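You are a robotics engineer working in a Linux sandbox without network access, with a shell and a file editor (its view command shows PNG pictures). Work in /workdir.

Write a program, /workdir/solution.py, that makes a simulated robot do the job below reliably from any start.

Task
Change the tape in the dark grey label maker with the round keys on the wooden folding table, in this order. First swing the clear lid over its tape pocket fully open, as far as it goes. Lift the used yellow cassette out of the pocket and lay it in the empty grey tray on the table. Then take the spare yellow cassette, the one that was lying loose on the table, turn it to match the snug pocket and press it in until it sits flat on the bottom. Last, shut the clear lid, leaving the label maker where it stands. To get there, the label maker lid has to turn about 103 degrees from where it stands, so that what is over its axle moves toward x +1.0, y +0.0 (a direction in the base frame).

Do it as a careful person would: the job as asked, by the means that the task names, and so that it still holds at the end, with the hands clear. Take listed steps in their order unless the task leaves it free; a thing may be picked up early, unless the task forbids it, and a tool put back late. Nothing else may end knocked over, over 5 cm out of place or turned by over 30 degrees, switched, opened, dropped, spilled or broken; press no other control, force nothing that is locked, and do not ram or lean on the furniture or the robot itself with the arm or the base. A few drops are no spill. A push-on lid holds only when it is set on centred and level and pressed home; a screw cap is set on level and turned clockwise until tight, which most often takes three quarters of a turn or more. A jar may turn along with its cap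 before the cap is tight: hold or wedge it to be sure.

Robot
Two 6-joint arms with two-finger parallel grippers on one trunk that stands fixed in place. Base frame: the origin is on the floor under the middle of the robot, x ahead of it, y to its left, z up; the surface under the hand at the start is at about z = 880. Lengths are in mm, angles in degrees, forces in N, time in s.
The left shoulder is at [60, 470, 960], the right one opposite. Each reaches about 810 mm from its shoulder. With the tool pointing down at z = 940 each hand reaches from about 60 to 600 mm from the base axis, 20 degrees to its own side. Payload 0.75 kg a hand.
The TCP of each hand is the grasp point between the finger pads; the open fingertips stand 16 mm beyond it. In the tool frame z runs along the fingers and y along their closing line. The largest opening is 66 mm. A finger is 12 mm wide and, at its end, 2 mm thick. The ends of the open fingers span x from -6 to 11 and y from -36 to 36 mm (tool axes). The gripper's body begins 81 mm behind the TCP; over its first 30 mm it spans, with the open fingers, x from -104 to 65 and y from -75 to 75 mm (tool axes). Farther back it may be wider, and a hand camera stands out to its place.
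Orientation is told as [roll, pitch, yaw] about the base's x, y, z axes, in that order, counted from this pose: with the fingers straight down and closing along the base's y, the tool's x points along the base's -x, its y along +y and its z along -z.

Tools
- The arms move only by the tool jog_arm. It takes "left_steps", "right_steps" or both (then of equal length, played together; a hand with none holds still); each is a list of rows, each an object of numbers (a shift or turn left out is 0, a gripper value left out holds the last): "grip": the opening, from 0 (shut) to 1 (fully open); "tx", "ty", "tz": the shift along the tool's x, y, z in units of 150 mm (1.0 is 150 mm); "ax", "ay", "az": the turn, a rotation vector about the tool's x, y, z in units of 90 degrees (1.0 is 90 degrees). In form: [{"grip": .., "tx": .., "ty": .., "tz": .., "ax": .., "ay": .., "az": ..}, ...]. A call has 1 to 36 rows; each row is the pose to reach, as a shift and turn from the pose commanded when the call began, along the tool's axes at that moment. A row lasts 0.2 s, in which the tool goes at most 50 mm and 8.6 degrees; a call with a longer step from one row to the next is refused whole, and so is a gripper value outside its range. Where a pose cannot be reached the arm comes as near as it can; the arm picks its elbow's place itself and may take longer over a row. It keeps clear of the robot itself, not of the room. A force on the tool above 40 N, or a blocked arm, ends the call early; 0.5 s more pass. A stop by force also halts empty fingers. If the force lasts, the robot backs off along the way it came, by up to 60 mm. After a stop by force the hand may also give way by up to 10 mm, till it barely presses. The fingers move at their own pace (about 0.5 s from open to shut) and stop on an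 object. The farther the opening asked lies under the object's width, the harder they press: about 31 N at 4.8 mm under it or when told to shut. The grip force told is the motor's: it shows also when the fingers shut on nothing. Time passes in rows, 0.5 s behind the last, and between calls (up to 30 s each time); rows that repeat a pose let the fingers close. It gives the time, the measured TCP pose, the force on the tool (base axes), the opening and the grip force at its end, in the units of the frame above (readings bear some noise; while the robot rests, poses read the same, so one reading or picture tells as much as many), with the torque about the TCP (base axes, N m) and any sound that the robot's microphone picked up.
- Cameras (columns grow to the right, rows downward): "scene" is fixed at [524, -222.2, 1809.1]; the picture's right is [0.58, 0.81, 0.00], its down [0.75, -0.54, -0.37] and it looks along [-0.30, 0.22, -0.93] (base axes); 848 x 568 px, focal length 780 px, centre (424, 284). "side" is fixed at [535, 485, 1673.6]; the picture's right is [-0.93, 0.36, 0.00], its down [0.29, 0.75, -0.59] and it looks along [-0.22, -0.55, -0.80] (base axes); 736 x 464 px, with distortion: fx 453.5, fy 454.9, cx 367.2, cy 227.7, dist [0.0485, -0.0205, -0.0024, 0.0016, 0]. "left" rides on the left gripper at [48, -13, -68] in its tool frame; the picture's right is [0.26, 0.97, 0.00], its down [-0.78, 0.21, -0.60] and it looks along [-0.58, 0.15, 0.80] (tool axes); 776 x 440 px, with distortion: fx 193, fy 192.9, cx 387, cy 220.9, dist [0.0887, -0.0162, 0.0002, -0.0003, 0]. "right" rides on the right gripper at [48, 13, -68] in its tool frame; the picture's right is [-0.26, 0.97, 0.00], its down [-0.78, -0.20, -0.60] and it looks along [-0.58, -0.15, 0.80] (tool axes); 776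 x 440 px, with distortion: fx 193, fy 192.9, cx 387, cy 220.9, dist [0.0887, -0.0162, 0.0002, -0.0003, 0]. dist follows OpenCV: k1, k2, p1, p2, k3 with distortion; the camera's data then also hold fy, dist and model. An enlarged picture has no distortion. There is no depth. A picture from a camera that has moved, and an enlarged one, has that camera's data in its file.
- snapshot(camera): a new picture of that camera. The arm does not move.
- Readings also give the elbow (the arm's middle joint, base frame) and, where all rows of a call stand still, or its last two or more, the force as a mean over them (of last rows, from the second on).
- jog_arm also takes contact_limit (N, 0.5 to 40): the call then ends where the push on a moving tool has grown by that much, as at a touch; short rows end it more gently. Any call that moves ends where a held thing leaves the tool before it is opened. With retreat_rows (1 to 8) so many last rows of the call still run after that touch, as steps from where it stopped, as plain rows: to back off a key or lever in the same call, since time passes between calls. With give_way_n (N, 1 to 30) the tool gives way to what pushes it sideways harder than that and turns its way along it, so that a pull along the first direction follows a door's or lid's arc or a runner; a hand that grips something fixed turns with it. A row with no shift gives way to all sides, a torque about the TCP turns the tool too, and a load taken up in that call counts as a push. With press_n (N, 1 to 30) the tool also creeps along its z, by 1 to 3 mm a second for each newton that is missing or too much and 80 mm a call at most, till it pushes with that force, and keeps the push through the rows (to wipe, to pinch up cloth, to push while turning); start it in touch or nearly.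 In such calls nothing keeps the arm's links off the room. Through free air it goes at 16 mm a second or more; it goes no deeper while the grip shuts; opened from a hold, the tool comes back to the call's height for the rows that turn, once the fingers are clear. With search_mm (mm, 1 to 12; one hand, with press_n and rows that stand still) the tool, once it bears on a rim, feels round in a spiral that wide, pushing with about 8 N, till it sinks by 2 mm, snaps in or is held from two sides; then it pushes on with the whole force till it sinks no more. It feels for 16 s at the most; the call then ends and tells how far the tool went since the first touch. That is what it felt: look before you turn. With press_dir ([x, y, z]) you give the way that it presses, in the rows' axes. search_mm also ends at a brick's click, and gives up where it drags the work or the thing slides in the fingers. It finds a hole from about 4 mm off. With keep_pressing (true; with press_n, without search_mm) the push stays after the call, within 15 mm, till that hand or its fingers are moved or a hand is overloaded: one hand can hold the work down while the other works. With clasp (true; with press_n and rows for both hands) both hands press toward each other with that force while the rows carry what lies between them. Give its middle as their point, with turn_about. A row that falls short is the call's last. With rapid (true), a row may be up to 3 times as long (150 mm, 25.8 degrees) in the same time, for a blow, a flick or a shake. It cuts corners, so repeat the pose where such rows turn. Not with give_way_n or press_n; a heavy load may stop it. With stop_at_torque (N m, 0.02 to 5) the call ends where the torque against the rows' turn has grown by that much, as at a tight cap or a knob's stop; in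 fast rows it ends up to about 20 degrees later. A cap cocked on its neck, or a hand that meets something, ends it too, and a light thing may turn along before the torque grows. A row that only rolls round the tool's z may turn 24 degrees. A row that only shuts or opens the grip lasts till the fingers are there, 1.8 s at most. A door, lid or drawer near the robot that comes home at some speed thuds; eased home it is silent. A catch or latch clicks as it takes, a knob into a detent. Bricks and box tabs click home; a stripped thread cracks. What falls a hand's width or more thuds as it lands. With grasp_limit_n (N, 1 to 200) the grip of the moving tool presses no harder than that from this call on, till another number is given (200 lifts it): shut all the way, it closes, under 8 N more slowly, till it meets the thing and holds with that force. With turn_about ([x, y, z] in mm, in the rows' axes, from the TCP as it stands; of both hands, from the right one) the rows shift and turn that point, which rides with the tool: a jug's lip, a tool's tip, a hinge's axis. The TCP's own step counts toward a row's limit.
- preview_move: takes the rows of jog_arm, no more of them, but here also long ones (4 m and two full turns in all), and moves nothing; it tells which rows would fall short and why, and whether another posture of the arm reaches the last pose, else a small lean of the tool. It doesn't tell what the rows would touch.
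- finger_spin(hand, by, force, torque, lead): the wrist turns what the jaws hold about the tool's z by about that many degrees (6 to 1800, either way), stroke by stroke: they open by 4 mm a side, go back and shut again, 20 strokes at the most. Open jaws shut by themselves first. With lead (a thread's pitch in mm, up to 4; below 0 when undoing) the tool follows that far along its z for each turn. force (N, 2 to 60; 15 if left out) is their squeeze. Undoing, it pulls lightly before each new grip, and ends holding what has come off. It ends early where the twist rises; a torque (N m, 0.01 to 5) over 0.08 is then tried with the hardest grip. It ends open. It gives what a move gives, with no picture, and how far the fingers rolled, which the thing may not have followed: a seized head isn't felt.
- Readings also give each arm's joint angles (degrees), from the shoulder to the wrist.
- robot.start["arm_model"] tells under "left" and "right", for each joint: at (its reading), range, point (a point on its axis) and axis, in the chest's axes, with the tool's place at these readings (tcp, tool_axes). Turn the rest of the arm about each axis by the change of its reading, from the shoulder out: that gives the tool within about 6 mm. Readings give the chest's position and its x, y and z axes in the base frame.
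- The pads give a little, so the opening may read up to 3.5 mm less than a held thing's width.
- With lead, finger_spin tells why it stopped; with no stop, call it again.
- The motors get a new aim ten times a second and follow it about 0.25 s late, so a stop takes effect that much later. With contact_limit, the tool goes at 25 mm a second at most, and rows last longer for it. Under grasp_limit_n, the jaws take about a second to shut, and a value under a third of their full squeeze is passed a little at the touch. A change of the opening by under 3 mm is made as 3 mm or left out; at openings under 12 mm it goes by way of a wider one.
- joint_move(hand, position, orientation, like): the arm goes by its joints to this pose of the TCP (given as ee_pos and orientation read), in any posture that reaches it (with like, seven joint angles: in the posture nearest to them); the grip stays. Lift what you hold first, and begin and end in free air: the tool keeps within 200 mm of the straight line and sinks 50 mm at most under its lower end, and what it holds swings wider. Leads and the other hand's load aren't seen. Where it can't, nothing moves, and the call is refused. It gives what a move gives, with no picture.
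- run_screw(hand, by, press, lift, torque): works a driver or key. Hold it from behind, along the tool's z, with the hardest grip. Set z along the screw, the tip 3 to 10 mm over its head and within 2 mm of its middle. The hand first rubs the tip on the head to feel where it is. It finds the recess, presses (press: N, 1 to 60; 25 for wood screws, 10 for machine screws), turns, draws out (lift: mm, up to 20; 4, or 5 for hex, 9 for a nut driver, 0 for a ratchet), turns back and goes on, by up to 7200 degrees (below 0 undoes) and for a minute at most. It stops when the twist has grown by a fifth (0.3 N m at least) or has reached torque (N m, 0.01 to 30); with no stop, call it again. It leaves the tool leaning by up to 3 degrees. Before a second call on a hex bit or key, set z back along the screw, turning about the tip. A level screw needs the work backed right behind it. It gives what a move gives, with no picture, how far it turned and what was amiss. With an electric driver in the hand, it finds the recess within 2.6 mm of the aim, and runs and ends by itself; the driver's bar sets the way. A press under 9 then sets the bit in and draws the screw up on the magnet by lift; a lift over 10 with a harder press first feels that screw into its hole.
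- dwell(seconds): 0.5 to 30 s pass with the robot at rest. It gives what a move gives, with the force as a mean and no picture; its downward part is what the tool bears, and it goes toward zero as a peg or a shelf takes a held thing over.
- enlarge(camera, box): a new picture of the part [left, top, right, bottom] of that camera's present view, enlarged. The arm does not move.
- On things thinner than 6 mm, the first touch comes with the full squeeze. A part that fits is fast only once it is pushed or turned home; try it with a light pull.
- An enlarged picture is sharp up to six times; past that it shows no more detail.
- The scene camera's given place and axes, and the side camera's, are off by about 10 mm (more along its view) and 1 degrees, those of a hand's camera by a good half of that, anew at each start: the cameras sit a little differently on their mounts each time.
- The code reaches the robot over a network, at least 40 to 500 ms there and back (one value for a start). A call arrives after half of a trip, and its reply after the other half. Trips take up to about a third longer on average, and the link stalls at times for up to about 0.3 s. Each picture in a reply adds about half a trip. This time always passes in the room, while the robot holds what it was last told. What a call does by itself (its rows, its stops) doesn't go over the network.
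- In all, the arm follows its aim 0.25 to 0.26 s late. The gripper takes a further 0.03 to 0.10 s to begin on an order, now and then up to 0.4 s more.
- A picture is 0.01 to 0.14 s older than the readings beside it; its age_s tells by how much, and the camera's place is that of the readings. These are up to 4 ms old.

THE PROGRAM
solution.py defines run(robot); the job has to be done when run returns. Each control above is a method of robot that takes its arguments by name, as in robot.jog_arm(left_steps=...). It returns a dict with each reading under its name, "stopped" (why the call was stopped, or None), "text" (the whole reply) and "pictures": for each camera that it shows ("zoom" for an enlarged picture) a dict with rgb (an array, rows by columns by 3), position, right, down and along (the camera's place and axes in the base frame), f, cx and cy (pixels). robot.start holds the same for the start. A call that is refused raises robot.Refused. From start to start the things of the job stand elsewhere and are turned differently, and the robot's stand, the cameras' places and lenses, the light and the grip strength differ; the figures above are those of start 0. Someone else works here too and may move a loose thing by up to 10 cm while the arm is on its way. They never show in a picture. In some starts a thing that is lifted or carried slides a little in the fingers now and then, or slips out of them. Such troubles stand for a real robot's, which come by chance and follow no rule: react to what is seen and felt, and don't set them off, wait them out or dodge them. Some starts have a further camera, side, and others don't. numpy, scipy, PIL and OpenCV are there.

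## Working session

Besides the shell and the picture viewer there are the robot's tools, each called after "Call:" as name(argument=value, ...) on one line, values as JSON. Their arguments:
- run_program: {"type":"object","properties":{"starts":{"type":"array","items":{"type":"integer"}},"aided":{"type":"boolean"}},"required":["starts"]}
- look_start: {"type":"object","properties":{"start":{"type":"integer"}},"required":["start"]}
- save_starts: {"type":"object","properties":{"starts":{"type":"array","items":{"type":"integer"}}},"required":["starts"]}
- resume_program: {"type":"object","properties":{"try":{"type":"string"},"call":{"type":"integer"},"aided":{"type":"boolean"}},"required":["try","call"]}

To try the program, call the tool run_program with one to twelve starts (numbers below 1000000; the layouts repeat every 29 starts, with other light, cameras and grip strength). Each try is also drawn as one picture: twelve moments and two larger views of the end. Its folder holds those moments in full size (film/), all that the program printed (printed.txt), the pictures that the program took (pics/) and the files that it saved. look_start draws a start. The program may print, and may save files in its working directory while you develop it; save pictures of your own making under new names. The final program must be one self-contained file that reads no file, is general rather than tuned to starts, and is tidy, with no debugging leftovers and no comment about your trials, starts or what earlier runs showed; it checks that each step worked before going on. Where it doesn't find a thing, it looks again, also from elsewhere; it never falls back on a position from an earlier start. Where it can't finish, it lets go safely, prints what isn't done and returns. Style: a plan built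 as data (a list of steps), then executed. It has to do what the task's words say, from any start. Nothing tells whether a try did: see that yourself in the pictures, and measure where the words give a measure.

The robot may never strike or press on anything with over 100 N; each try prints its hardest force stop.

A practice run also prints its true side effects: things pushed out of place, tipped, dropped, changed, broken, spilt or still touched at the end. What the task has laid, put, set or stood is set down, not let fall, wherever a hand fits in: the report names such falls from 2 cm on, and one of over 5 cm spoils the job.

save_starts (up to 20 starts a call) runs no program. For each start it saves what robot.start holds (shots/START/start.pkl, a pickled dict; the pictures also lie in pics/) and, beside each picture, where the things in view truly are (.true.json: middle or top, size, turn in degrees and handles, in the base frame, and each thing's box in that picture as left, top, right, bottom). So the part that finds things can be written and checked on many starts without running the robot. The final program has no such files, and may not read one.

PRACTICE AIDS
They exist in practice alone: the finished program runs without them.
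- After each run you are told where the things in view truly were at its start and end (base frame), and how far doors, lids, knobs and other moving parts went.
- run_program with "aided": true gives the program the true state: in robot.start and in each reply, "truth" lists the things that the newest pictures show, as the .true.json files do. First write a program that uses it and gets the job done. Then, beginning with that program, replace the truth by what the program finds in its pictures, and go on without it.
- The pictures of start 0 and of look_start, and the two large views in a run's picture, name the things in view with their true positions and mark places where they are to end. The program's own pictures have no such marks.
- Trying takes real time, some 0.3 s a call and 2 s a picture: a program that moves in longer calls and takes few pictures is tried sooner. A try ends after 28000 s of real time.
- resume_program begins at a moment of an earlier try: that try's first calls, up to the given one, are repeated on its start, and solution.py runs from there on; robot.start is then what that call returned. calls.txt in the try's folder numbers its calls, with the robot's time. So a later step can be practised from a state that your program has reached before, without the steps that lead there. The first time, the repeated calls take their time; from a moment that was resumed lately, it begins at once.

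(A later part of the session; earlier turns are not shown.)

```bash
cd /workdir/dev && cat p3.py
```

```text
# ---------------------------------------------------------------- ways to carry a cassette

CARRY_HEIGHT = 42
CLEARANCE = 15
SWING_HEIGHT = 120
# Resting places on and round the label maker, each with its cost: those in front lie near the table's edge.
Rest = namedtuple("Rest", "frame cost")
RESTS = [Rest(pose((x, y, z)) @ yawed(yaw), cost) for x, y, z, yaw, cost in (
    (-50, -30, 40, 0, 0), (-50, 30, 40, 0, 0), (-15, -125, 0, 0, 2), (-15, -125, 0, -60, 2), (-15, -125, 0, 90, 2),
    (-120, 135, 0, 0, 2), (-120, 135, 0, 90, 2), (-195, -50, 0, 0, 15), (-195, 50, 0, 0, 15))]

# The more a hand leans, the farther it reaches and the less deep it can grip.
Grasp = namedtuple("Grasp", "tool heading height width")
GRASPS = [Grasp(aim((0, 0, height), heading, lean, spin), heading, height, CASSETTE_SIZE[1 - heading // 90 % 2])
          for lean, height in ((12, 3.5), (22, 4), (27, 4.5), (31, 5), (35, 6), (38, 7.5))
          for heading in (0, 90, 180, 270) for spin in (0, 180)]
Transfer = namedtuple("Transfer", "cost arm grasp site target")


class Planner:
    """Chooses the arm, the grasp and, where needed, a resting place on the way."""

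    def __init__(self, world):
        self.world, self.arms, self.blocked = world, list(world.arms.values()), []

    def strain(self, arm, grasp, frame):
        """The cost and the joint angles of holding a cassette at the frame, or None."""
        tool = frame @ grasp.tool
        stretch = max(arm.stretch(tool), arm.stretch(raised(tool, 30)))
        jaws = np.vstack([f for back in range(8, -50, -8) for f in fingers(grasp.width + 8, back)])
        hand = place(tool, HAND)
        room = self.world.headroom(hand).min()
        if stretch > FULL_STRETCH or room < 3 or self.world.headroom(place(tool, jaws)).min() < 1:
            return None
        joints = arm.inverse(tool)
        if joints is None or arm.leeway(joints) < 10 or arm.inverse(arm.above(tool, SWING_HEIGHT), joints) is None:
            return None
        shortfalls = vec((stretch - 545) / 18, (14 - room) / 4, (46 + self.world.level - hand[:, 2].min()) / 6,
                         (25 - arm.leeway(joints)) / 8, (place(tool, arm.wrist) - frame[:3, 3])[0] / 50,
                         (40 - joints[4]) / 12)
        return np.square(shortfalls.clip(0)).sum(), joints

    def handiest(self, frame, shift):
        """The arm and the grasp that get at a cassette with the least strain, and reach that much farther."""
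        options = [(strain[0] + max(arm.stretch(pose(shift) @ frame @ grasp.tool) + 15 - FULL_STRETCH, 0), arm, grasp)
                   for arm, grasp in itertools.product(self.arms, GRASPS) if (strain := self.strain(arm, grasp, frame))]
        if not options:
            raise Failed("no hand can get at the cassette")
        return min(options, key=lambda option: option[0])[1:]

    def way(self, arm, hold, start, end, joints):
        """Tool poses that take a cassette from over one pose to over another, level and low."""
        start, end = (arm.above(tool, max(CARRY_HEIGHT + self.world.level - (tool @ hold)[2, 3], 0))
                      for tool in (start, end))
        change = arm.reach(end) - joints
        rough = arm.side * (change[5] - change[0])
        turn = rough + wrapped(yaw_of(end) - yaw_of(start) - rough)
        unturned = turned(end, -turn)
        poses = [turned(between(start, unturned, share), turn * share) for share in np.linspace(0, 1, 13)]
        load = np.vstack([HAND, place(hold, SOLE)])
        lacks = [CLEARANCE - self.world.headroom(place(tool, load), 12).min() for tool in poses]
        poses = [raised(tool, max(0, *lacks[max(i - 1, 0):i + 2])) for i, tool in enumerate(poses)]
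        for tool in poses:
            joints = arm.reach(tool, joints)
            if max(lacks) > 35 or arm.leeway(joints) < 6:
                raise Failed("the way is blocked")
        return poses

    def best(self, source, site, targets):
        """The easiest transfer from the source to one of the targets on the site, or None."""
        options = []
        for arm, grasp in itertools.product(self.arms, GRASPS):
            first = self.strain(arm, grasp, source)
            for target in targets if first else ():
                last = self.strain(arm, grasp, self.world.frame(site) @ target)
                if last:
                    cost = first[0] + last[0] + abs(last[1] - first[1]).sum() / 150
                    cost += (norm(target[:2, 3]) / 20) ** 2 if site == "tray" else 0
                    cost += 8 * sum(grasp.heading == other.heading for other in self.blocked)
                    options.append((Transfer(cost, arm, grasp, site, target), first[1]))
        for transfer, joints in sorted(options, key=lambda option: option[0].cost):
            ends = (frame @ transfer.grasp.tool for frame in (source, self.world.frame(site) @ transfer.target))
            try:
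                self.way(transfer.arm, inv(transfer.grasp.tool), *ends, joints)
            except Failed:
                continue
            return transfer
        return None

    def first_leg(self, source, site, targets, rests):
        """The next transfer: straight to a target, or else to the best of the resting places."""
        direct = self.best(source, site, targets)
        legs = [(direct.cost, direct)] if direct else []
        if not direct or direct.cost > 6:
            for rest, cost in rests():
                there = self.best(source, "maker", [rest, rest @ yawed(180)])
                onward = there and self.best(self.world.frame("maker") @ rest, site, targets)
                if onward:
                    legs.append((4 + cost + there.cost + onward.cost, there))
        if not legs:
            raise Failed("no hand can take the cassette there")
        return min(legs, key=lambda leg: leg[0])[1]


# ---------------------------------------------------------------- the job

IN_POCKET = [POCKET, POCKET @ yawed(180)]
IN_TRAY = [pose((0, y, TRAY_FLOOR)) @ yawed(yaw) for y in (0, -25, 25) for yaw in range(0, 360, 30)]
LID_TOP = 47.6
OFF_CENTRE = 7


class Job:
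    def __init__(self, robot):
        self.world = World(robot)
        self.planner = Planner(self.world)
        self.arms = list(self.world.arms.values())
        self.parked, self.calibrated, self.dropped = set(), set(), set()
        self.way_back = None
        self.seated = self.latched = False

    # -- getting about and looking

    def approach(self, arm, goal, opening):
        self.parked.discard(arm)
        if arm.opening != opening:
            arm.grip(opening)
        arm.swing_to(arm.in_reach(goal, 20))

    def park(self, arm):
        if arm in self.parked:
            return
        arm.lift_off()
        if arm.pushing is not None:
            arm.move(arm.in_reach(raised(arm.now, 12)))
        low = self.world.level + SWING_HEIGHT + 15 - arm.tip[2]
        if low > 10:
            arm.move(*(arm.in_reach(arm.above(arm.now, height)) for height in (min(low, 30), low)), pace=16)
        arm.swing_to(aim((170, arm.side * 270, self.world.level + 210), lean=15))
        self.parked.add(arm)

    def park_all(self):
        for arm in self.arms:
            self.park(arm)

    def viewpoints(self):
        """Cameras to look with, one after the other: the fixed ones, then the hands over the table."""
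        self.park_all()
        yield from self.world.fixed_cameras
        for arm in self.arms:
            for y in (120, 330):
                self.approach(arm, aim((330, arm.side * y, self.world.level + 200), lean=5), FULL_OPENING)
                yield arm.hand
            self.park(arm)

    def locate(self, name):
        """Measure where a thing is now; search for it if it is not where it was."""
        for camera in self.viewpoints():
            known = name in self.world.nodes and name not in self.dropped
            if known and self.world.look(camera, name) or self.world.find(camera, name):
                self.dropped.discard(name)
                return
        raise Failed(f"the {name} is not to be seen")

    def see(self, arm, name, *more, **options):
        if not self.world.look(arm.hand, name, *more, **options):
            raise Failed(f"the {arm.hand} hand does not see the {name} where it was")

    def near_and_far(self):
        maker = self.world.frame("maker")[:3, 3]
        return sorted(self.arms, key=lambda arm: norm(arm.shoulder - maker) - 20 * arm.side)

    def survey(self):
        self.park_all()
        for arm in self.arms:
            for lean in (15, 30, 5):
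                if arm not in self.calibrated:
                    arm.swing_to(aim((170 + 3 * abs(lean - 15), arm.side * 270, self.world.level + 210), lean=lean))
                    if self.world.calibrate(arm):
                        self.calibrated.add(arm)
        self.locate("maker")
        self.world.put("used", "maker", self.world.frame("maker") @ POCKET, LYING / 5)
        self.locate("tray")
        self.locate("spare")

    def surveyed(self):
        return len(self.calibrated) == 2 and {"maker", "tray", "spare"} <= self.world.nodes.keys()

    # -- the lid

    def lid_angle(self):
        for camera in self.world.fixed_cameras:
            angle = self.world.lid_angle(camera)
            if angle is not None:
                return angle
        return None

    def at_lid(self, arm, angle, point, lean=45):
        """The pose with the fingertips at a point of the lid's frame, the hand off to its own side."""
        tip = place(pose(HINGE, (0, angle, 0)), vec(*point) * (1, arm.side, 1))
        return arm.leaning(self.world.frame("maker") @ pose(tip, (0, -8, 0)), -90 * arm.side, lean, 180)

    def hold_down(self, arm, force):
        def touch():
            display = self.world.frame("maker") @ pose((-64, 20 * arm.side, 40.5))
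            return arm.leaning(display, -55 * arm.side, 40, 90 * arm.side)

        self.approach(arm, arm.above(touch(), 100), 0)
        self.see(arm, "maker")
        arm.move(raised(touch(), 25))
        self.see(arm, "maker")
        arm.settle(raised(touch(), 4), within=2)
        arm.press(force)

    def pull_handle(self, arm, start, end):
        def grip(angle):
            return self.at_lid(arm, angle, HANDLE) @ pose((0, 0, 7))

        self.approach(arm, raised(grip(start), 60) @ pose((0, 0, -50)), 32)
        self.see(arm, "maker")
        arm.move(grip(start) @ pose((0, 0, -35)))
        self.see(arm, "maker")
        arm.settle(grip(start))
        arm.grip(0)
        try:
            if not 4 < arm.width < 12:
                raise Failed("the fingers missed the lid's handle")
            level = arm.tip[2]
            for pull in range(9, 64, 9):
                arm.move(raised(grip(start), pull), pace=4, free=False)
                if arm.tip[2] > level + 5:
                    break
            sweep = np.arange(end, start, -4)[::-1]
            sweep = sweep[np.argmin([norm(arm.miss(grip(angle))) for angle in sweep]):]
            for part in np.array_split(sweep, 4):
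                arm.move(*map(grip, part), pace=4, free=False)
            if arm.width < 4 or norm(arm.miss(grip(end))) > 15:
                raise Failed("the lid did not follow its handle")
        finally:
            arm.move(arm.now, free=False)
            arm.grip(18)
            arm.move(arm.now @ pose((0, 0, -30)))
        arm.move(pose((0, 75 * arm.side, 5)) @ arm.now)
        arm.grip(0)

    def lower_lid(self, arm):
        """Swing the lid down from wherever it stands, with the fingertips behind it."""
        beside, behind = (self.at_lid(arm, WIDE_OPEN, (-65, y, 25), 50) for y in (100, 50))
        self.approach(arm, raised(beside, 40), 0)
        self.see(arm, "maker")
        arm.move(beside, behind)
        sweep = [self.at_lid(arm, a, (-73 + a / 10, 48, 5), min(30 + a / 3, 50)) for a in range(WIDE_OPEN, 0, -10)]
        arm.move(*sweep, pace=6, free=False)

    def open_lid(self, attempt):
        self.locate("maker")
        angle = self.lid_angle() if attempt else 0
        arm, holder = self.near_and_far()
        if angle is None:
            self.lower_lid(arm)
            self.park(arm)
            angle = 0
        self.hold_down(holder, 18 + 4 * attempt)
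        if angle < 45:
            self.pull_handle(arm, max(angle, 0), 58)
            angle = 58
        else:
            self.approach(arm, raised(self.at_lid(arm, angle, (-75, 100, -25)), 40), 0)
            self.see(arm, "maker")
        arm.move(self.at_lid(arm, angle, (-75, 95, -25)), self.at_lid(arm, angle, (-75, 50, -25)))
        sweep = np.linspace(min(angle, WIDE_OPEN - 5), WIDE_OPEN + 1 + 3 * attempt, 6)
        arm.move(*(self.at_lid(arm, a, (-75, 50, -5)) for a in sweep), pace=5, free=False)
        arm.move(self.at_lid(arm, WIDE_OPEN, (-75, 50, -25)), self.at_lid(arm, WIDE_OPEN, (-75, 105, -25)))
        self.park(arm)

    def lid_is_open(self):
        return (self.lid_angle() or 0) > WIDE_OPEN - 2.6

    def shut_lid(self, attempt):
        self.locate("maker")
        arm = self.near_and_far()[0]
        arm.heard = ""
        self.lower_lid(arm)
        self.see(arm, "maker")
        touch = self.at_lid(arm, 0, (-73, 48, LID_TOP - HINGE[2]), 30)
        for force in (8, 15, 21, 27):
            arm.press(force)
            if "click" in arm.heard or arm.miss(touch)[2] < -2.5:
                break
        self.latched = "click" in arm.heard or abs(arm.miss(touch)[2]) < 2

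    def lid_is_shut(self):
        return self.latched and (self.lid_angle() or 0) < 10

    # -- the cassettes

    def rests(self):
        maker = self.world.frame("maker")
        view = self.world.picture("scene", place(maker, box((-240, 110), (-210, 200), (0,))))
        for part in MAKER[-2:]:
            view.cover(place(self.world.relative("maker", "scene camera"), part.corners))
        return [rest for rest in RESTS if rest.frame[2, 3] > 0 or self.world.is_bare(view, maker @ rest.frame)]

    def pick(self, name, arm, grasp):
        world = self.world
        planned = world.frame(name)
        self.approach(arm, arm.above(planned @ grasp.tool, SWING_HEIGHT), min(grasp.width + 16, FULL_OPENING))
        for height in (None, 32):
            if height:
                arm.move(arm.above(world.frame(name) @ grasp.tool, height))
            if world.nodes[name][0] == "maker":
                world.look(arm.hand, "maker")
            self.see(arm, name, (LYING / 20, LYING, TUMBLED / 3))
            if not self.planner.strain(arm, grasp, world.frame(name)):
                raise Failed(f"the {name} cassette does not lie as it did")
        tool = world.frame(name) @ grasp.tool
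        arm.settle(raised(tool, CASSETTE_SIZE[2] + 6 - grasp.height), within=1.2)
        if arm.sink(tool) > 5:
            self.planner.blocked.append(grasp)
            raise Failed(f"the fingers did not get down beside the {name} cassette")
        arm.grip(0)
        if abs(arm.width + 1 - grasp.width) > 4:
            arm.grip(FULL_OPENING)
            raise Failed(f"the fingers missed the {name} cassette")
        self.way_back = Transfer(0, arm, grasp, "table", world.relative(name, "table"))
        world.put(name, arm.hand, arm.now @ inv(grasp.tool), HELD)
        arm.move(raised(tool, 32), pace=8)
        self.check_hold(name, arm, grasp)

    def check_hold(self, name, arm, grasp):
        if arm.width < grasp.width - 8:
            raise Failed(f"the {name} cassette slipped out of the fingers")
        self.world.look(arm.hand, name, (HELD / 2, HELD * 2), radius=0)

    def carry(self, name, transfer):
        world, (_, arm, grasp, site, target) = self.world, transfer

        def goal():
            return world.frame(site) @ target @ inv(world.relative(name, arm.hand))

        def travel():
            arm.move(*self.planner.way(arm, world.relative(name, arm.hand), arm.now, goal(), arm.posture), pace=14)

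        travel()
        if site in SHAPES and not world.look(arm.hand, site, least=0.7 if site == "tray" else None):
            before = world.frame(site)
            seen = any(world.look(camera, site) or world.find(camera, site) for camera in world.fixed_cameras)
            if norm((world.frame(site) - before)[:2, 3]) > 10:
                travel()
            if not seen:
                self.see(arm, site, least=0.45)
        self.check_hold(name, arm, grasp)
        arm.settle(raised(goal(), 28), within=2)
        self.check_hold(name, arm, grasp)
        end = goal()
        if arm.sink(raised(end, -2.5), within=4.5) > 15:
            raise Failed(f"the {name} cassette did not get down to its place")
        arm.grip(min(grasp.width + 16, FULL_OPENING))
        world.put(name, site, world.frame(site) @ target, LYING / 10)
        arm.move(raised(end, 30), pace=7)

    def bring(self, name, site, targets):
        """Take a cassette to one of the targets on a site, by way of a resting place if need be."""
        for _ in range(3):
            self.locate(site)
            self.locate(name)
            if OFF_CENTRE < norm(self.to_middle(name)) < 40:
                self.press_on(name)
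                self.park_all()
            transfer = self.planner.first_leg(self.world.frame(name), site, targets, self.rests)
            self.pick(name, transfer.arm, transfer.grasp)
            self.carry(name, transfer)
            self.planner.blocked.clear()
            if any(transfer.target is target for target in targets):
                return

    def press_on(self, name):
        """Press on a cassette in the pocket, sliding it to the middle if need be; True if it feels flat."""
        world = self.world
        arm, grasp = self.planner.handiest(world.frame("maker") @ POCKET, -self.to_middle(name))

        def touch():
            top = place(world.relative(name, "maker"), (0, 0, CASSETTE_SIZE[2] + 2))
            return world.frame("maker") @ pose(top - (0, 0, grasp.height)) @ grasp.tool

        self.approach(arm, arm.above(touch(), SWING_HEIGHT), 0)
        self.see(arm, "maker")
        arm.move(arm.in_reach(raised(touch(), 30)))
        self.see(arm, "maker")
        self.see(arm, name, (LYING,))
        arm.settle(raised(touch(), 7), within=3)
        if norm(self.to_middle(name)) > OFF_CENTRE - 2:
            arm.press(3, self.to_middle(name))
        else:
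            arm.press(8)
        yaw = yaw_of(world.relative(name, "maker"))
        world.put(name, "maker", world.frame("maker") @ POCKET @ yawed(yaw), LYING / 10)
        flat = abs(arm.miss(touch())[2]) < 5
        arm.lift_off()
        arm.move(arm.in_reach(arm.above(touch(), 50)))
        self.see(arm, "maker")
        self.see(arm, name, (LYING, TUMBLED / 3))
        return flat

    def to_middle(self, name):
        return (self.world.frame("maker") - self.world.frame(name))[:3, 3] * (1, 1, 0)

    def lies_in(self, name, site, half, floor):
        frame = self.world.relative(name, site)
        corners = place(frame, CASSETTE[0].corners)
        return (abs(corners[:, :2]) < half).all() and abs(frame[2, 3] - floor) < 3 and tilt_of(frame) < 5

    def lies_in_pocket(self, name):
        return self.lies_in(name, "maker", (36, 64), POCKET[2, 3])

    def remove_used(self, attempt):
        if not self.used_is_in_tray():
            self.bring("used", "tray", IN_TRAY)

    def used_is_in_tray(self):
        self.locate("tray")
        self.locate("used")
        return self.lies_in("used", "tray", (60, 90), TRAY_FLOOR)

    def insert_spare(self, attempt):
        self.bring("spare", "maker", IN_POCKET)

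    def spare_matches_pocket(self):
        return self.lies_in_pocket("spare") and abs(wrapped(yaw_of(self.world.relative("spare", "maker")), 180)) < 8

    def spare_is_in_pocket(self):
        self.locate("maker")
        self.locate("spare")
        return self.spare_matches_pocket()

    def seat_spare(self, attempt):
        if attempt and not self.spare_is_in_pocket():
            self.insert_spare(attempt)
            self.park_all()
        flat = self.press_on("spare")
        self.seated = flat and self.spare_matches_pocket() and norm(self.to_middle("spare")) < OFF_CENTRE

    def spare_is_seated(self):
        return self.seated

    # -- after each step

    def let_go(self):
        """Put back what a hand still holds, or else set it down, and take both hands clear."""
        world = self.world
        for name, arm in world.held().items():
            arm.grip(0)
            if arm.width > CASSETTE_SIZE[0] - 8:
                try:
                    self.carry(name, self.way_back)
                    continue
                except Failed as trouble:
                    print(f"putting the {name} cassette back: {trouble}")
            if arm.width > CASSETTE_SIZE[0] - 8:
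                arm.sink(raised(arm.now, -world.clearance(world.frame(name)) - 2.5), within=4.5)
                arm.grip(FULL_OPENING)
            world.put(name, "table", world.frame(name), LYING)
            self.dropped.add(name)
        self.park_all()


Step = namedtuple("Step", "words do check tries")
PLAN = [
    Step("find the label maker, the tray and the spare cassette", lambda job, _: job.survey(), Job.surveyed, 2),
    Step("swing the lid fully open", Job.open_lid, Job.lid_is_open, 3),
    Step("lay the used cassette in the tray", Job.remove_used, Job.used_is_in_tray, 5),
    Step("put the spare cassette in the pocket", Job.insert_spare, Job.spare_is_in_pocket, 5),
    Step("press the spare cassette flat", Job.seat_spare, Job.spare_is_seated, 5),
    Step("shut the lid", Job.shut_lid, Job.lid_is_shut, 3),
    Step("see that the used cassette still lies in the tray", Job.remove_used, Job.used_is_in_tray, 2),
]


def carry_out(robot, job, step):
    """Do a step, take the hands clear and check it, till it holds or its tries are used up."""
    def guarded(action, *arguments):
        try:
            return action(job, *arguments)
        except (Failed, robot.Refused) as trouble:
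            print(f"{step.words}: {trouble}")
            return False

    for attempt in range(step.tries):
        guarded(step.do, attempt)
        guarded(Job.let_go)
        if guarded(step.check):
            return True
        print(f"{step.words}: not done yet")
    return False


def run(robot):
    job = Job(robot)
    for number, step in enumerate(PLAN):
        if not carry_out(robot, job, step):
            print("Not done:", "; ".join(rest.words for rest in PLAN[number:]))
            return
    print("The tape is changed and the lid is shut.")
```

```bash
cd /workdir/dev && cat p2.py
```

```text
# ---------------------------------------------------------------- the things

def key(x, y, radius):
    return np.vstack([ring(x, y, radius, 40), ring(x, y, radius, 44.5), ring(x, y, radius - 1.5, 46)])


# The label maker's frame lies under the middle of its pocket, with x from the keys to the hinge.
MAKER = [
    Part("bright", box((-75.9, -53.8), (-40.1, 40.1), (40.5,))),
    *(Part("bright", key(-103, y, 11.6)) for y in (-40, 0, 40)),
    Part("red", key(-138, 35, 10.5)),
    Part("green", key(-138, -35, 10.5)),
    Part("dark", box((-32, 32), (-60, 60), (40.2,)), reach=3),
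    Part("grey", rounded_box((-159.1, -40), (-69.2, 69.2), (0, 40), 11.5, 3)),
    Part("grey", box((-39, 39.4), (-67.4, 67.4), (4, 40.2))),
]
POCKET = pose((0, 0, 16))
HINGE = vec(42, 0, 45)
WIDE_OPEN = 105
HANDLE = vec(-70, 0, 20)  # in the lid's frame, which lies on the hinge
BOW = np.c_[np.full(13, -70), (-25, -25, -25, -22.7, -16, -8, 0, 8, 16, 22.7, 25, 25, 25),
            (3, 7, 12, 17.7, 20, 20, 20, 20, 20, 17.7, 12, 7, 3)]  # the handle's middle line
CASSETTE_SIZE = vec(44, 60, 18)
CASSETTE = [Part("yellow", rounded_box((-22, 22), (-30, 30), (0, 18), 4, 3.8))]
SOLE = box(np.linspace(-22, 22, 7), np.linspace(-30, 30, 9), (0,))
TRAY = [Part("grey", rounded_box((-60, 60), (-90, 90), (0, 30), 7, 1))]
TRAY_FLOOR = 4
SHAPES = {"maker": MAKER, "tray": TRAY, "used": CASSETTE, "spare": CASSETTE}
# The share of its outline that tells a thing from others like it.
AGREEMENT = {"maker": 0.5, "tray": 0.52, "used": 0.62, "spare": 0.62}

# Blocks that stand on the table: x from, x to, y from, y to, height.
BLOCKS = {
    "maker": [(-159, -32, -69, 69, 40), (-149, -91, -52, 52, 46), (-130, -73, -150, -69, 10),
              (-32, 32, -60, 60, 16), (-32, 40, -68, -60, 40), (-32, 40, 60, 68, 40),
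              (32, 46, -68, 68, 45), (46, 86, -71, 71, 132)],
    "tray": [(-60, 60, -90, 90, TRAY_FLOOR), (-60, -56, -90, 90, 30), (56, 60, -90, 90, 30),
             (-60, 60, -90, -86, 30), (-60, 60, 86, 90, 30)],
}
FLOORS = sorted({0, *(block[4] for blocks in BLOCKS.values() for block in blocks)})

# Spreads of a frame's shift and turn.
FIXED = 0.01
LYING = vec(30, 30, 0.3, 0.2, 0.2, 20)
TUMBLED = vec(30, 30, 25, 15, 15, 20)
HELD = vec(4, 0.7, 3, 1, 6, 1)
REACHES = (12, 8, 5, 3, 2, 1.5)


class World:
    """Frames of the arms, cameras and things, each riding on a parent, and looks at them."""

    def __init__(self, robot):
        self.robot, self.belief, self.nodes = robot, Belief(), {}
        self.arms = {hand: Arm(robot, hand, self.belief) for hand in ("left", "right")}
        self.lenses = robot.start["pictures"]
        self.fixed_cameras = [camera for camera in ("scene", "side") if camera in self.lenses]
        self.put("table", None, pose((0, 0, 880)), vec(FIXED, FIXED, 5, FIXED, FIXED, FIXED))
        for camera, picture in self.lenses.items():
            if camera in self.arms:
                self.put(f"{camera} camera", camera, View(camera, picture).told, (6, 6, 6, 0.6, 0.6, 0.6))
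            else:
                self.put(f"{camera} camera", None, View(camera, picture).told, (9, 9, 18, 1, 1, 1))

    def put(self, name, parent, frame, spread):
        self.nodes[name] = parent, inv(self.frame(parent)) @ frame
        self.belief.restart(name, 0, spread)

    def frame(self, name):
        if name is None:
            return np.eye(4)
        if name in self.arms:
            return self.arms[name].now
        parent, rest = self.nodes[name]
        return self.frame(parent) @ rest @ pose(*self.belief[name].reshape(2, 3))

    def relative(self, name, to):
        return inv(self.frame(to)) @ self.frame(name)

    def chain(self, name):
        if name is None:
            return []
        return [name] + ([] if name in self.arms else self.chain(self.nodes[name][0]))

    @property
    def level(self):
        return self.frame("table")[2, 3]

    def headroom(self, points, margin=3):
        """How high points lie over the table or the block under them."""
        top = np.zeros(points.shape[:-1])
        for name in BLOCKS.keys() & self.nodes.keys():
            x, y, _ = np.moveaxis(place(inv(self.frame(name)), points), -1, 0)
            for x0, x1, y0, y1, height in BLOCKS[name]:
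                over = (x > x0 - margin) & (x < x1 + margin) & (y > y0 - margin) & (y < y1 + margin)
                top = np.maximum(top, over * height)
        return points[..., 2] - self.level - top

    def clearance(self, frame):
        """How high a cassette at the frame hangs over what is under it."""
        return self.headroom(place(frame, SOLE), -4).min()

    def held(self):
        return {name: self.arms[parent] for name, (parent, _) in self.nodes.items()
                if parent in self.arms and name in SHAPES}

    def picture(self, camera, points, subject=None):
        """An enlarged picture that holds the points as far as it can, with the hands blanked."""
        lens, eye = self.lenses[camera], f"{camera} camera"
        size = vec(*lens["rgb"].shape[1::-1])
        seen = place(inv(self.frame(eye)), points)
        rays = seen[:, :2] / np.maximum(seen[:, 2:], norm(seen[:, :2], axis=1, keepdims=True) / 1.6)
        k1, k2 = lens.get("dist", (0, 0))[:2]
        square = (rays ** 2).sum(1, keepdims=True)
        pixels = rays * (1 + k1 * square + k2 * square ** 2) * lens["f"] + (lens["cx"], lens["cy"])
        pixels = np.clip(pixels, 0, size)
        half = np.clip(np.ptp(pixels, axis=0) / 2, size / 10, size / 2)
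        middle = np.clip((pixels.min(0) + pixels.max(0)) / 2, half, size - half)
        reply = self.robot.enlarge(camera=camera, box=[int(n) for n in (*(middle - half), *(middle + half))])
        view = View(camera, reply["pictures"]["zoom"])
        if camera in self.arms:
            self.arms[camera].told(view.told @ inv(self.nodes[eye][1]))
        covers = [(name, CASSETTE[0].corners) for name in self.held()]
        for hand, arm in self.arms.items():
            bodies = fingers(arm.width, -50) if hand == camera else fingers(arm.width, -81) + [HAND]
            covers += [(hand, corners) for corners in bodies]
        for name, corners in covers:
            if name != subject:
                view.cover(place(self.relative(name, eye), corners))
        return view

    def unhidden(self, eye, points):
        rays = self.frame(eye)[:3, 3] - points
        rays /= norm(rays, axis=1, keepdims=True)
        return (self.headroom(points + np.arange(8, 45, 4)[:, None, None] * rays, margin=1) > -1).all(0)

    def align(self, view, name, parts, names, prior, reaches, gap):
        """Fit a thing's outlines to a view: the share that agrees, the mean and its covariance."""
        belief, eye = self.belief, f"{view.camera} camera"
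        for reach in reaches:
            edges = view.edges(parts, self.relative(name, eye), reach, gap)
            visible = np.ones(len(edges.found), bool)
            if parts is CASSETTE:
                visible = self.unhidden(eye, place(self.frame(name), edges.points))
            found = Edges(*(values[edges.found & visible] for values in edges))
            if len(found.points) < 20:
                return 0, None, None
            cov = belief.fit(names, lambda: view.misses(found, self.relative(name, eye)) * 5 / reach, prior)
        seen = self.relative(name, eye)
        agreeing = abs(view.misses(found, seen)) < max(0.7, 1.2 * norm(seen[:3, 3]) / view.focal)
        sunk = parts is CASSETTE and self.clearance(self.frame(name)) < -5
        share = agreeing.sum() / max(visible.sum(), 300 if parts is MAKER else 0)  # one corner of it is too little
        return share * (belief.surprise(names, prior) < 8 and not sunk), belief.mean, cov

    def observe(self, view, name, parts, guesses=(), least=0.45, reaches=REACHES, gap=2.0):
        """Fit a thing from its place and from other guesses; keep the best fit if it is good."""
        belief = self.belief
        names = sorted(set(self.chain(f"{view.camera} camera") + self.chain(name)))
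        prior, fits = belief.mean, []
        for guess in (None, *guesses):
            belief.mean = prior.copy()
            if guess is not None:
                parent, rest = self.nodes[name]
                change = inv(self.frame(parent) @ rest) @ guess
                belief.mean[belief.slots[name]] = np.r_[change[:3, 3], turn_of(change)]
            fits.append(self.align(view, name, parts, names, prior, reaches, gap))
            if fits[-1][0] > 0.7:
                break
        share, belief.mean, cov = max(fits, key=lambda fit: fit[0])
        if share < least:
            belief.mean = prior
            return False
        belief.accept(names, cov, prior)
        return True

    def look(self, camera, name, spreads=(LYING / 20, LYING), radius=45, least=None):
        """Measure a thing again near its place, allowing it ever wider spreads."""
        parts, frame = SHAPES[name], self.frame(name)
        least = least or (AGREEMENT[name] if parts is TRAY else 0.45)
        corners = place(frame, np.vstack([part.corners for part in parts]))
        margin = vec(radius, radius, 10) / 2 + 10
        view = self.picture(camera, box(*zip(corners.min(0) - margin, corners.max(0) + margin)), name)
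        if camera in self.arms and camera not in self.chain(name):
            self.belief.loosen(camera, np.full(6, 0.4))
        guesses = view.search(self.frame(f"{camera} camera"), parts, frame, radius, (-8, 0, 8), 2) if radius else ()
        cov = self.belief.cov.copy()
        for spread in spreads:
            self.belief.loosen(name, spread)
            if self.observe(view, name, parts, guesses, least):
                return True
        self.belief.cov = cov
        return False

    def landings(self, camera, frame):
        """Where along the line of sight a cassette that seems to lie on the table can rest."""
        ray = self.frame(f"{camera} camera")[:3, 3] - frame[:3, 3]
        frames = [pose(ray / ray[2] * height) @ frame for height in FLOORS]
        return [there for there in frames if abs(self.clearance(there)) < 0.5] or [frame]

    def colours(self, view, frame, points):
        seen = place(inv(self.frame(f"{view.camera} camera")) @ frame, points)
        return view.sample(view.project(seen)[None])[0]

    def wood(self, view):
        """The colour of the table round the label maker."""
        beside = box(np.arange(-190, 100, 10), (-200, -170, 100, 120), (0,))
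        return np.nanmedian(self.colours(view, self.frame("maker"), beside), axis=0)

    def may_be(self, name, view, frame):
        """Whether a thing can be at the frame: in reach, near its last place and not taken for another."""
        def distance(other, point=(0, 0, 0)):
            return norm((place(self.frame(other), point) - frame[:3, 3])[:2])

        if min(norm(frame[:3, 3] - arm.shoulder) for arm in self.arms.values()) > 760:
            return False
        if name in self.nodes and distance(name) > 220:
            return False
        if name == "tray":
            floor = self.colours(view, frame, box(range(-40, 41, 10), range(-70, 71, 10), (TRAY_FLOOR,)))
            black = (floor.mean(1) < 0.5 * self.wood(view).mean()).mean() > 0.5
            return not black and distance("maker", (-60, 0, 0)) > 110
        return all(distance(twin) > 30 for twin in self.nodes if twin != name and SHAPES.get(twin) is SHAPES[name])

    def find(self, camera, name):
        """Search all of the table within the arms' reach for a thing."""
        middle, radius, parts = vec(420, 0, self.level), 520, SHAPES[name]
        view = self.picture(camera, middle + box((-250, 300), (-radius, radius), (0,)))
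        yaws = np.arange(-60, 61, 6) if parts is MAKER else np.arange(-90, 90, 6)
        guesses = [guess for guess in view.search(self.frame(f"{camera} camera"), parts, pose(middle), radius, yaws)
                   if self.may_be(name, view, guess)]
        last = self.frame(name) if name in self.nodes else None
        if parts is CASSETTE:
            guesses = [there for guess in guesses[:3] for there in self.landings(camera, guess)]
        for spread, guess in itertools.product((LYING, TUMBLED) if parts is CASSETTE else (LYING,), guesses):
            self.put(name, "table", guess, spread)
            if self.look(camera, name, (FIXED,), 0, AGREEMENT[name]):
                return True
        if last is None:
            self.nodes.pop(name, None)
        else:
            self.put(name, "table", last, LYING)
        return False

    def calibrate(self, arm):
        """Find how a hand's camera sits, from the outlines of the hand's own fingers."""
        seen = 0
        for opening in (30, FULL_OPENING):
            arm.grip(opening)
            view = self.picture(arm.hand, place(arm.now, box((-25, 25), (-45, 45), (-15, 30))), arm.hand)
            parts = [Part("dark", corners) for corners in fingers(arm.width)]
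            seen += self.observe(view, arm.hand, parts, (), 0.5, (14, 12, 10, 8, 6, 4, 3, 2, 1.5, 1), 0.7)
        return seen == 2

    def lid_angle(self, camera):
        """How far the lid is open, by its handle, or None where that does not stand out."""
        if not self.look(camera, "maker"):
            return None
        view = self.picture(camera, place(self.frame("maker"), box((-50, 100), (-60, 60), (40, 130))))

        def support(angle):
            bow = place(self.relative("maker", f"{camera} camera") @ pose(HINGE, (0, angle, 0)), BOW)
            pixels = view.project(bow)
            across = np.gradient(pixels, axis=0)[:, ::-1] * (1, -1)
            across *= view.focal / bow[:, 2:] / norm(across, axis=1, keepdims=True)
            grey = SHADES["grey"](view.sample(pixels[:, None] + vec(-6, -2, 0, 2, 6)[:, None] * across[:, None]))
            return np.nan_to_num((grey[:, 1:4].min(1) - grey[:, [0, 4]].max(1)) / 3).clip(0, 1).mean()

        angles = np.arange(-2, WIDE_OPEN + 5, 0.5)
        scores = np.array([support(angle) for angle in angles])
        weights = (scores - 0.8 * scores.max()).clip(0) * (abs(angles - angles[scores.argmax()]) < 6)
        return weights @ angles / weights.sum() if scores.max() > 0.42 else None

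    def is_bare(self, view, frame):
        """Whether a cassette at the frame would have plain table under and around it."""
        spot, wood = self.colours(view, frame, box(range(-26, 27, 4), range(-48, 49, 4), (0,))), self.wood(view)
        odd = np.hypot(*(chroma(spot, i, i + 1) - chroma(wood, i, i + 1) for i in (0, 1))) > 16
        return np.isnan(spot).mean() < 0.5 and odd.mean() < 0.05
```

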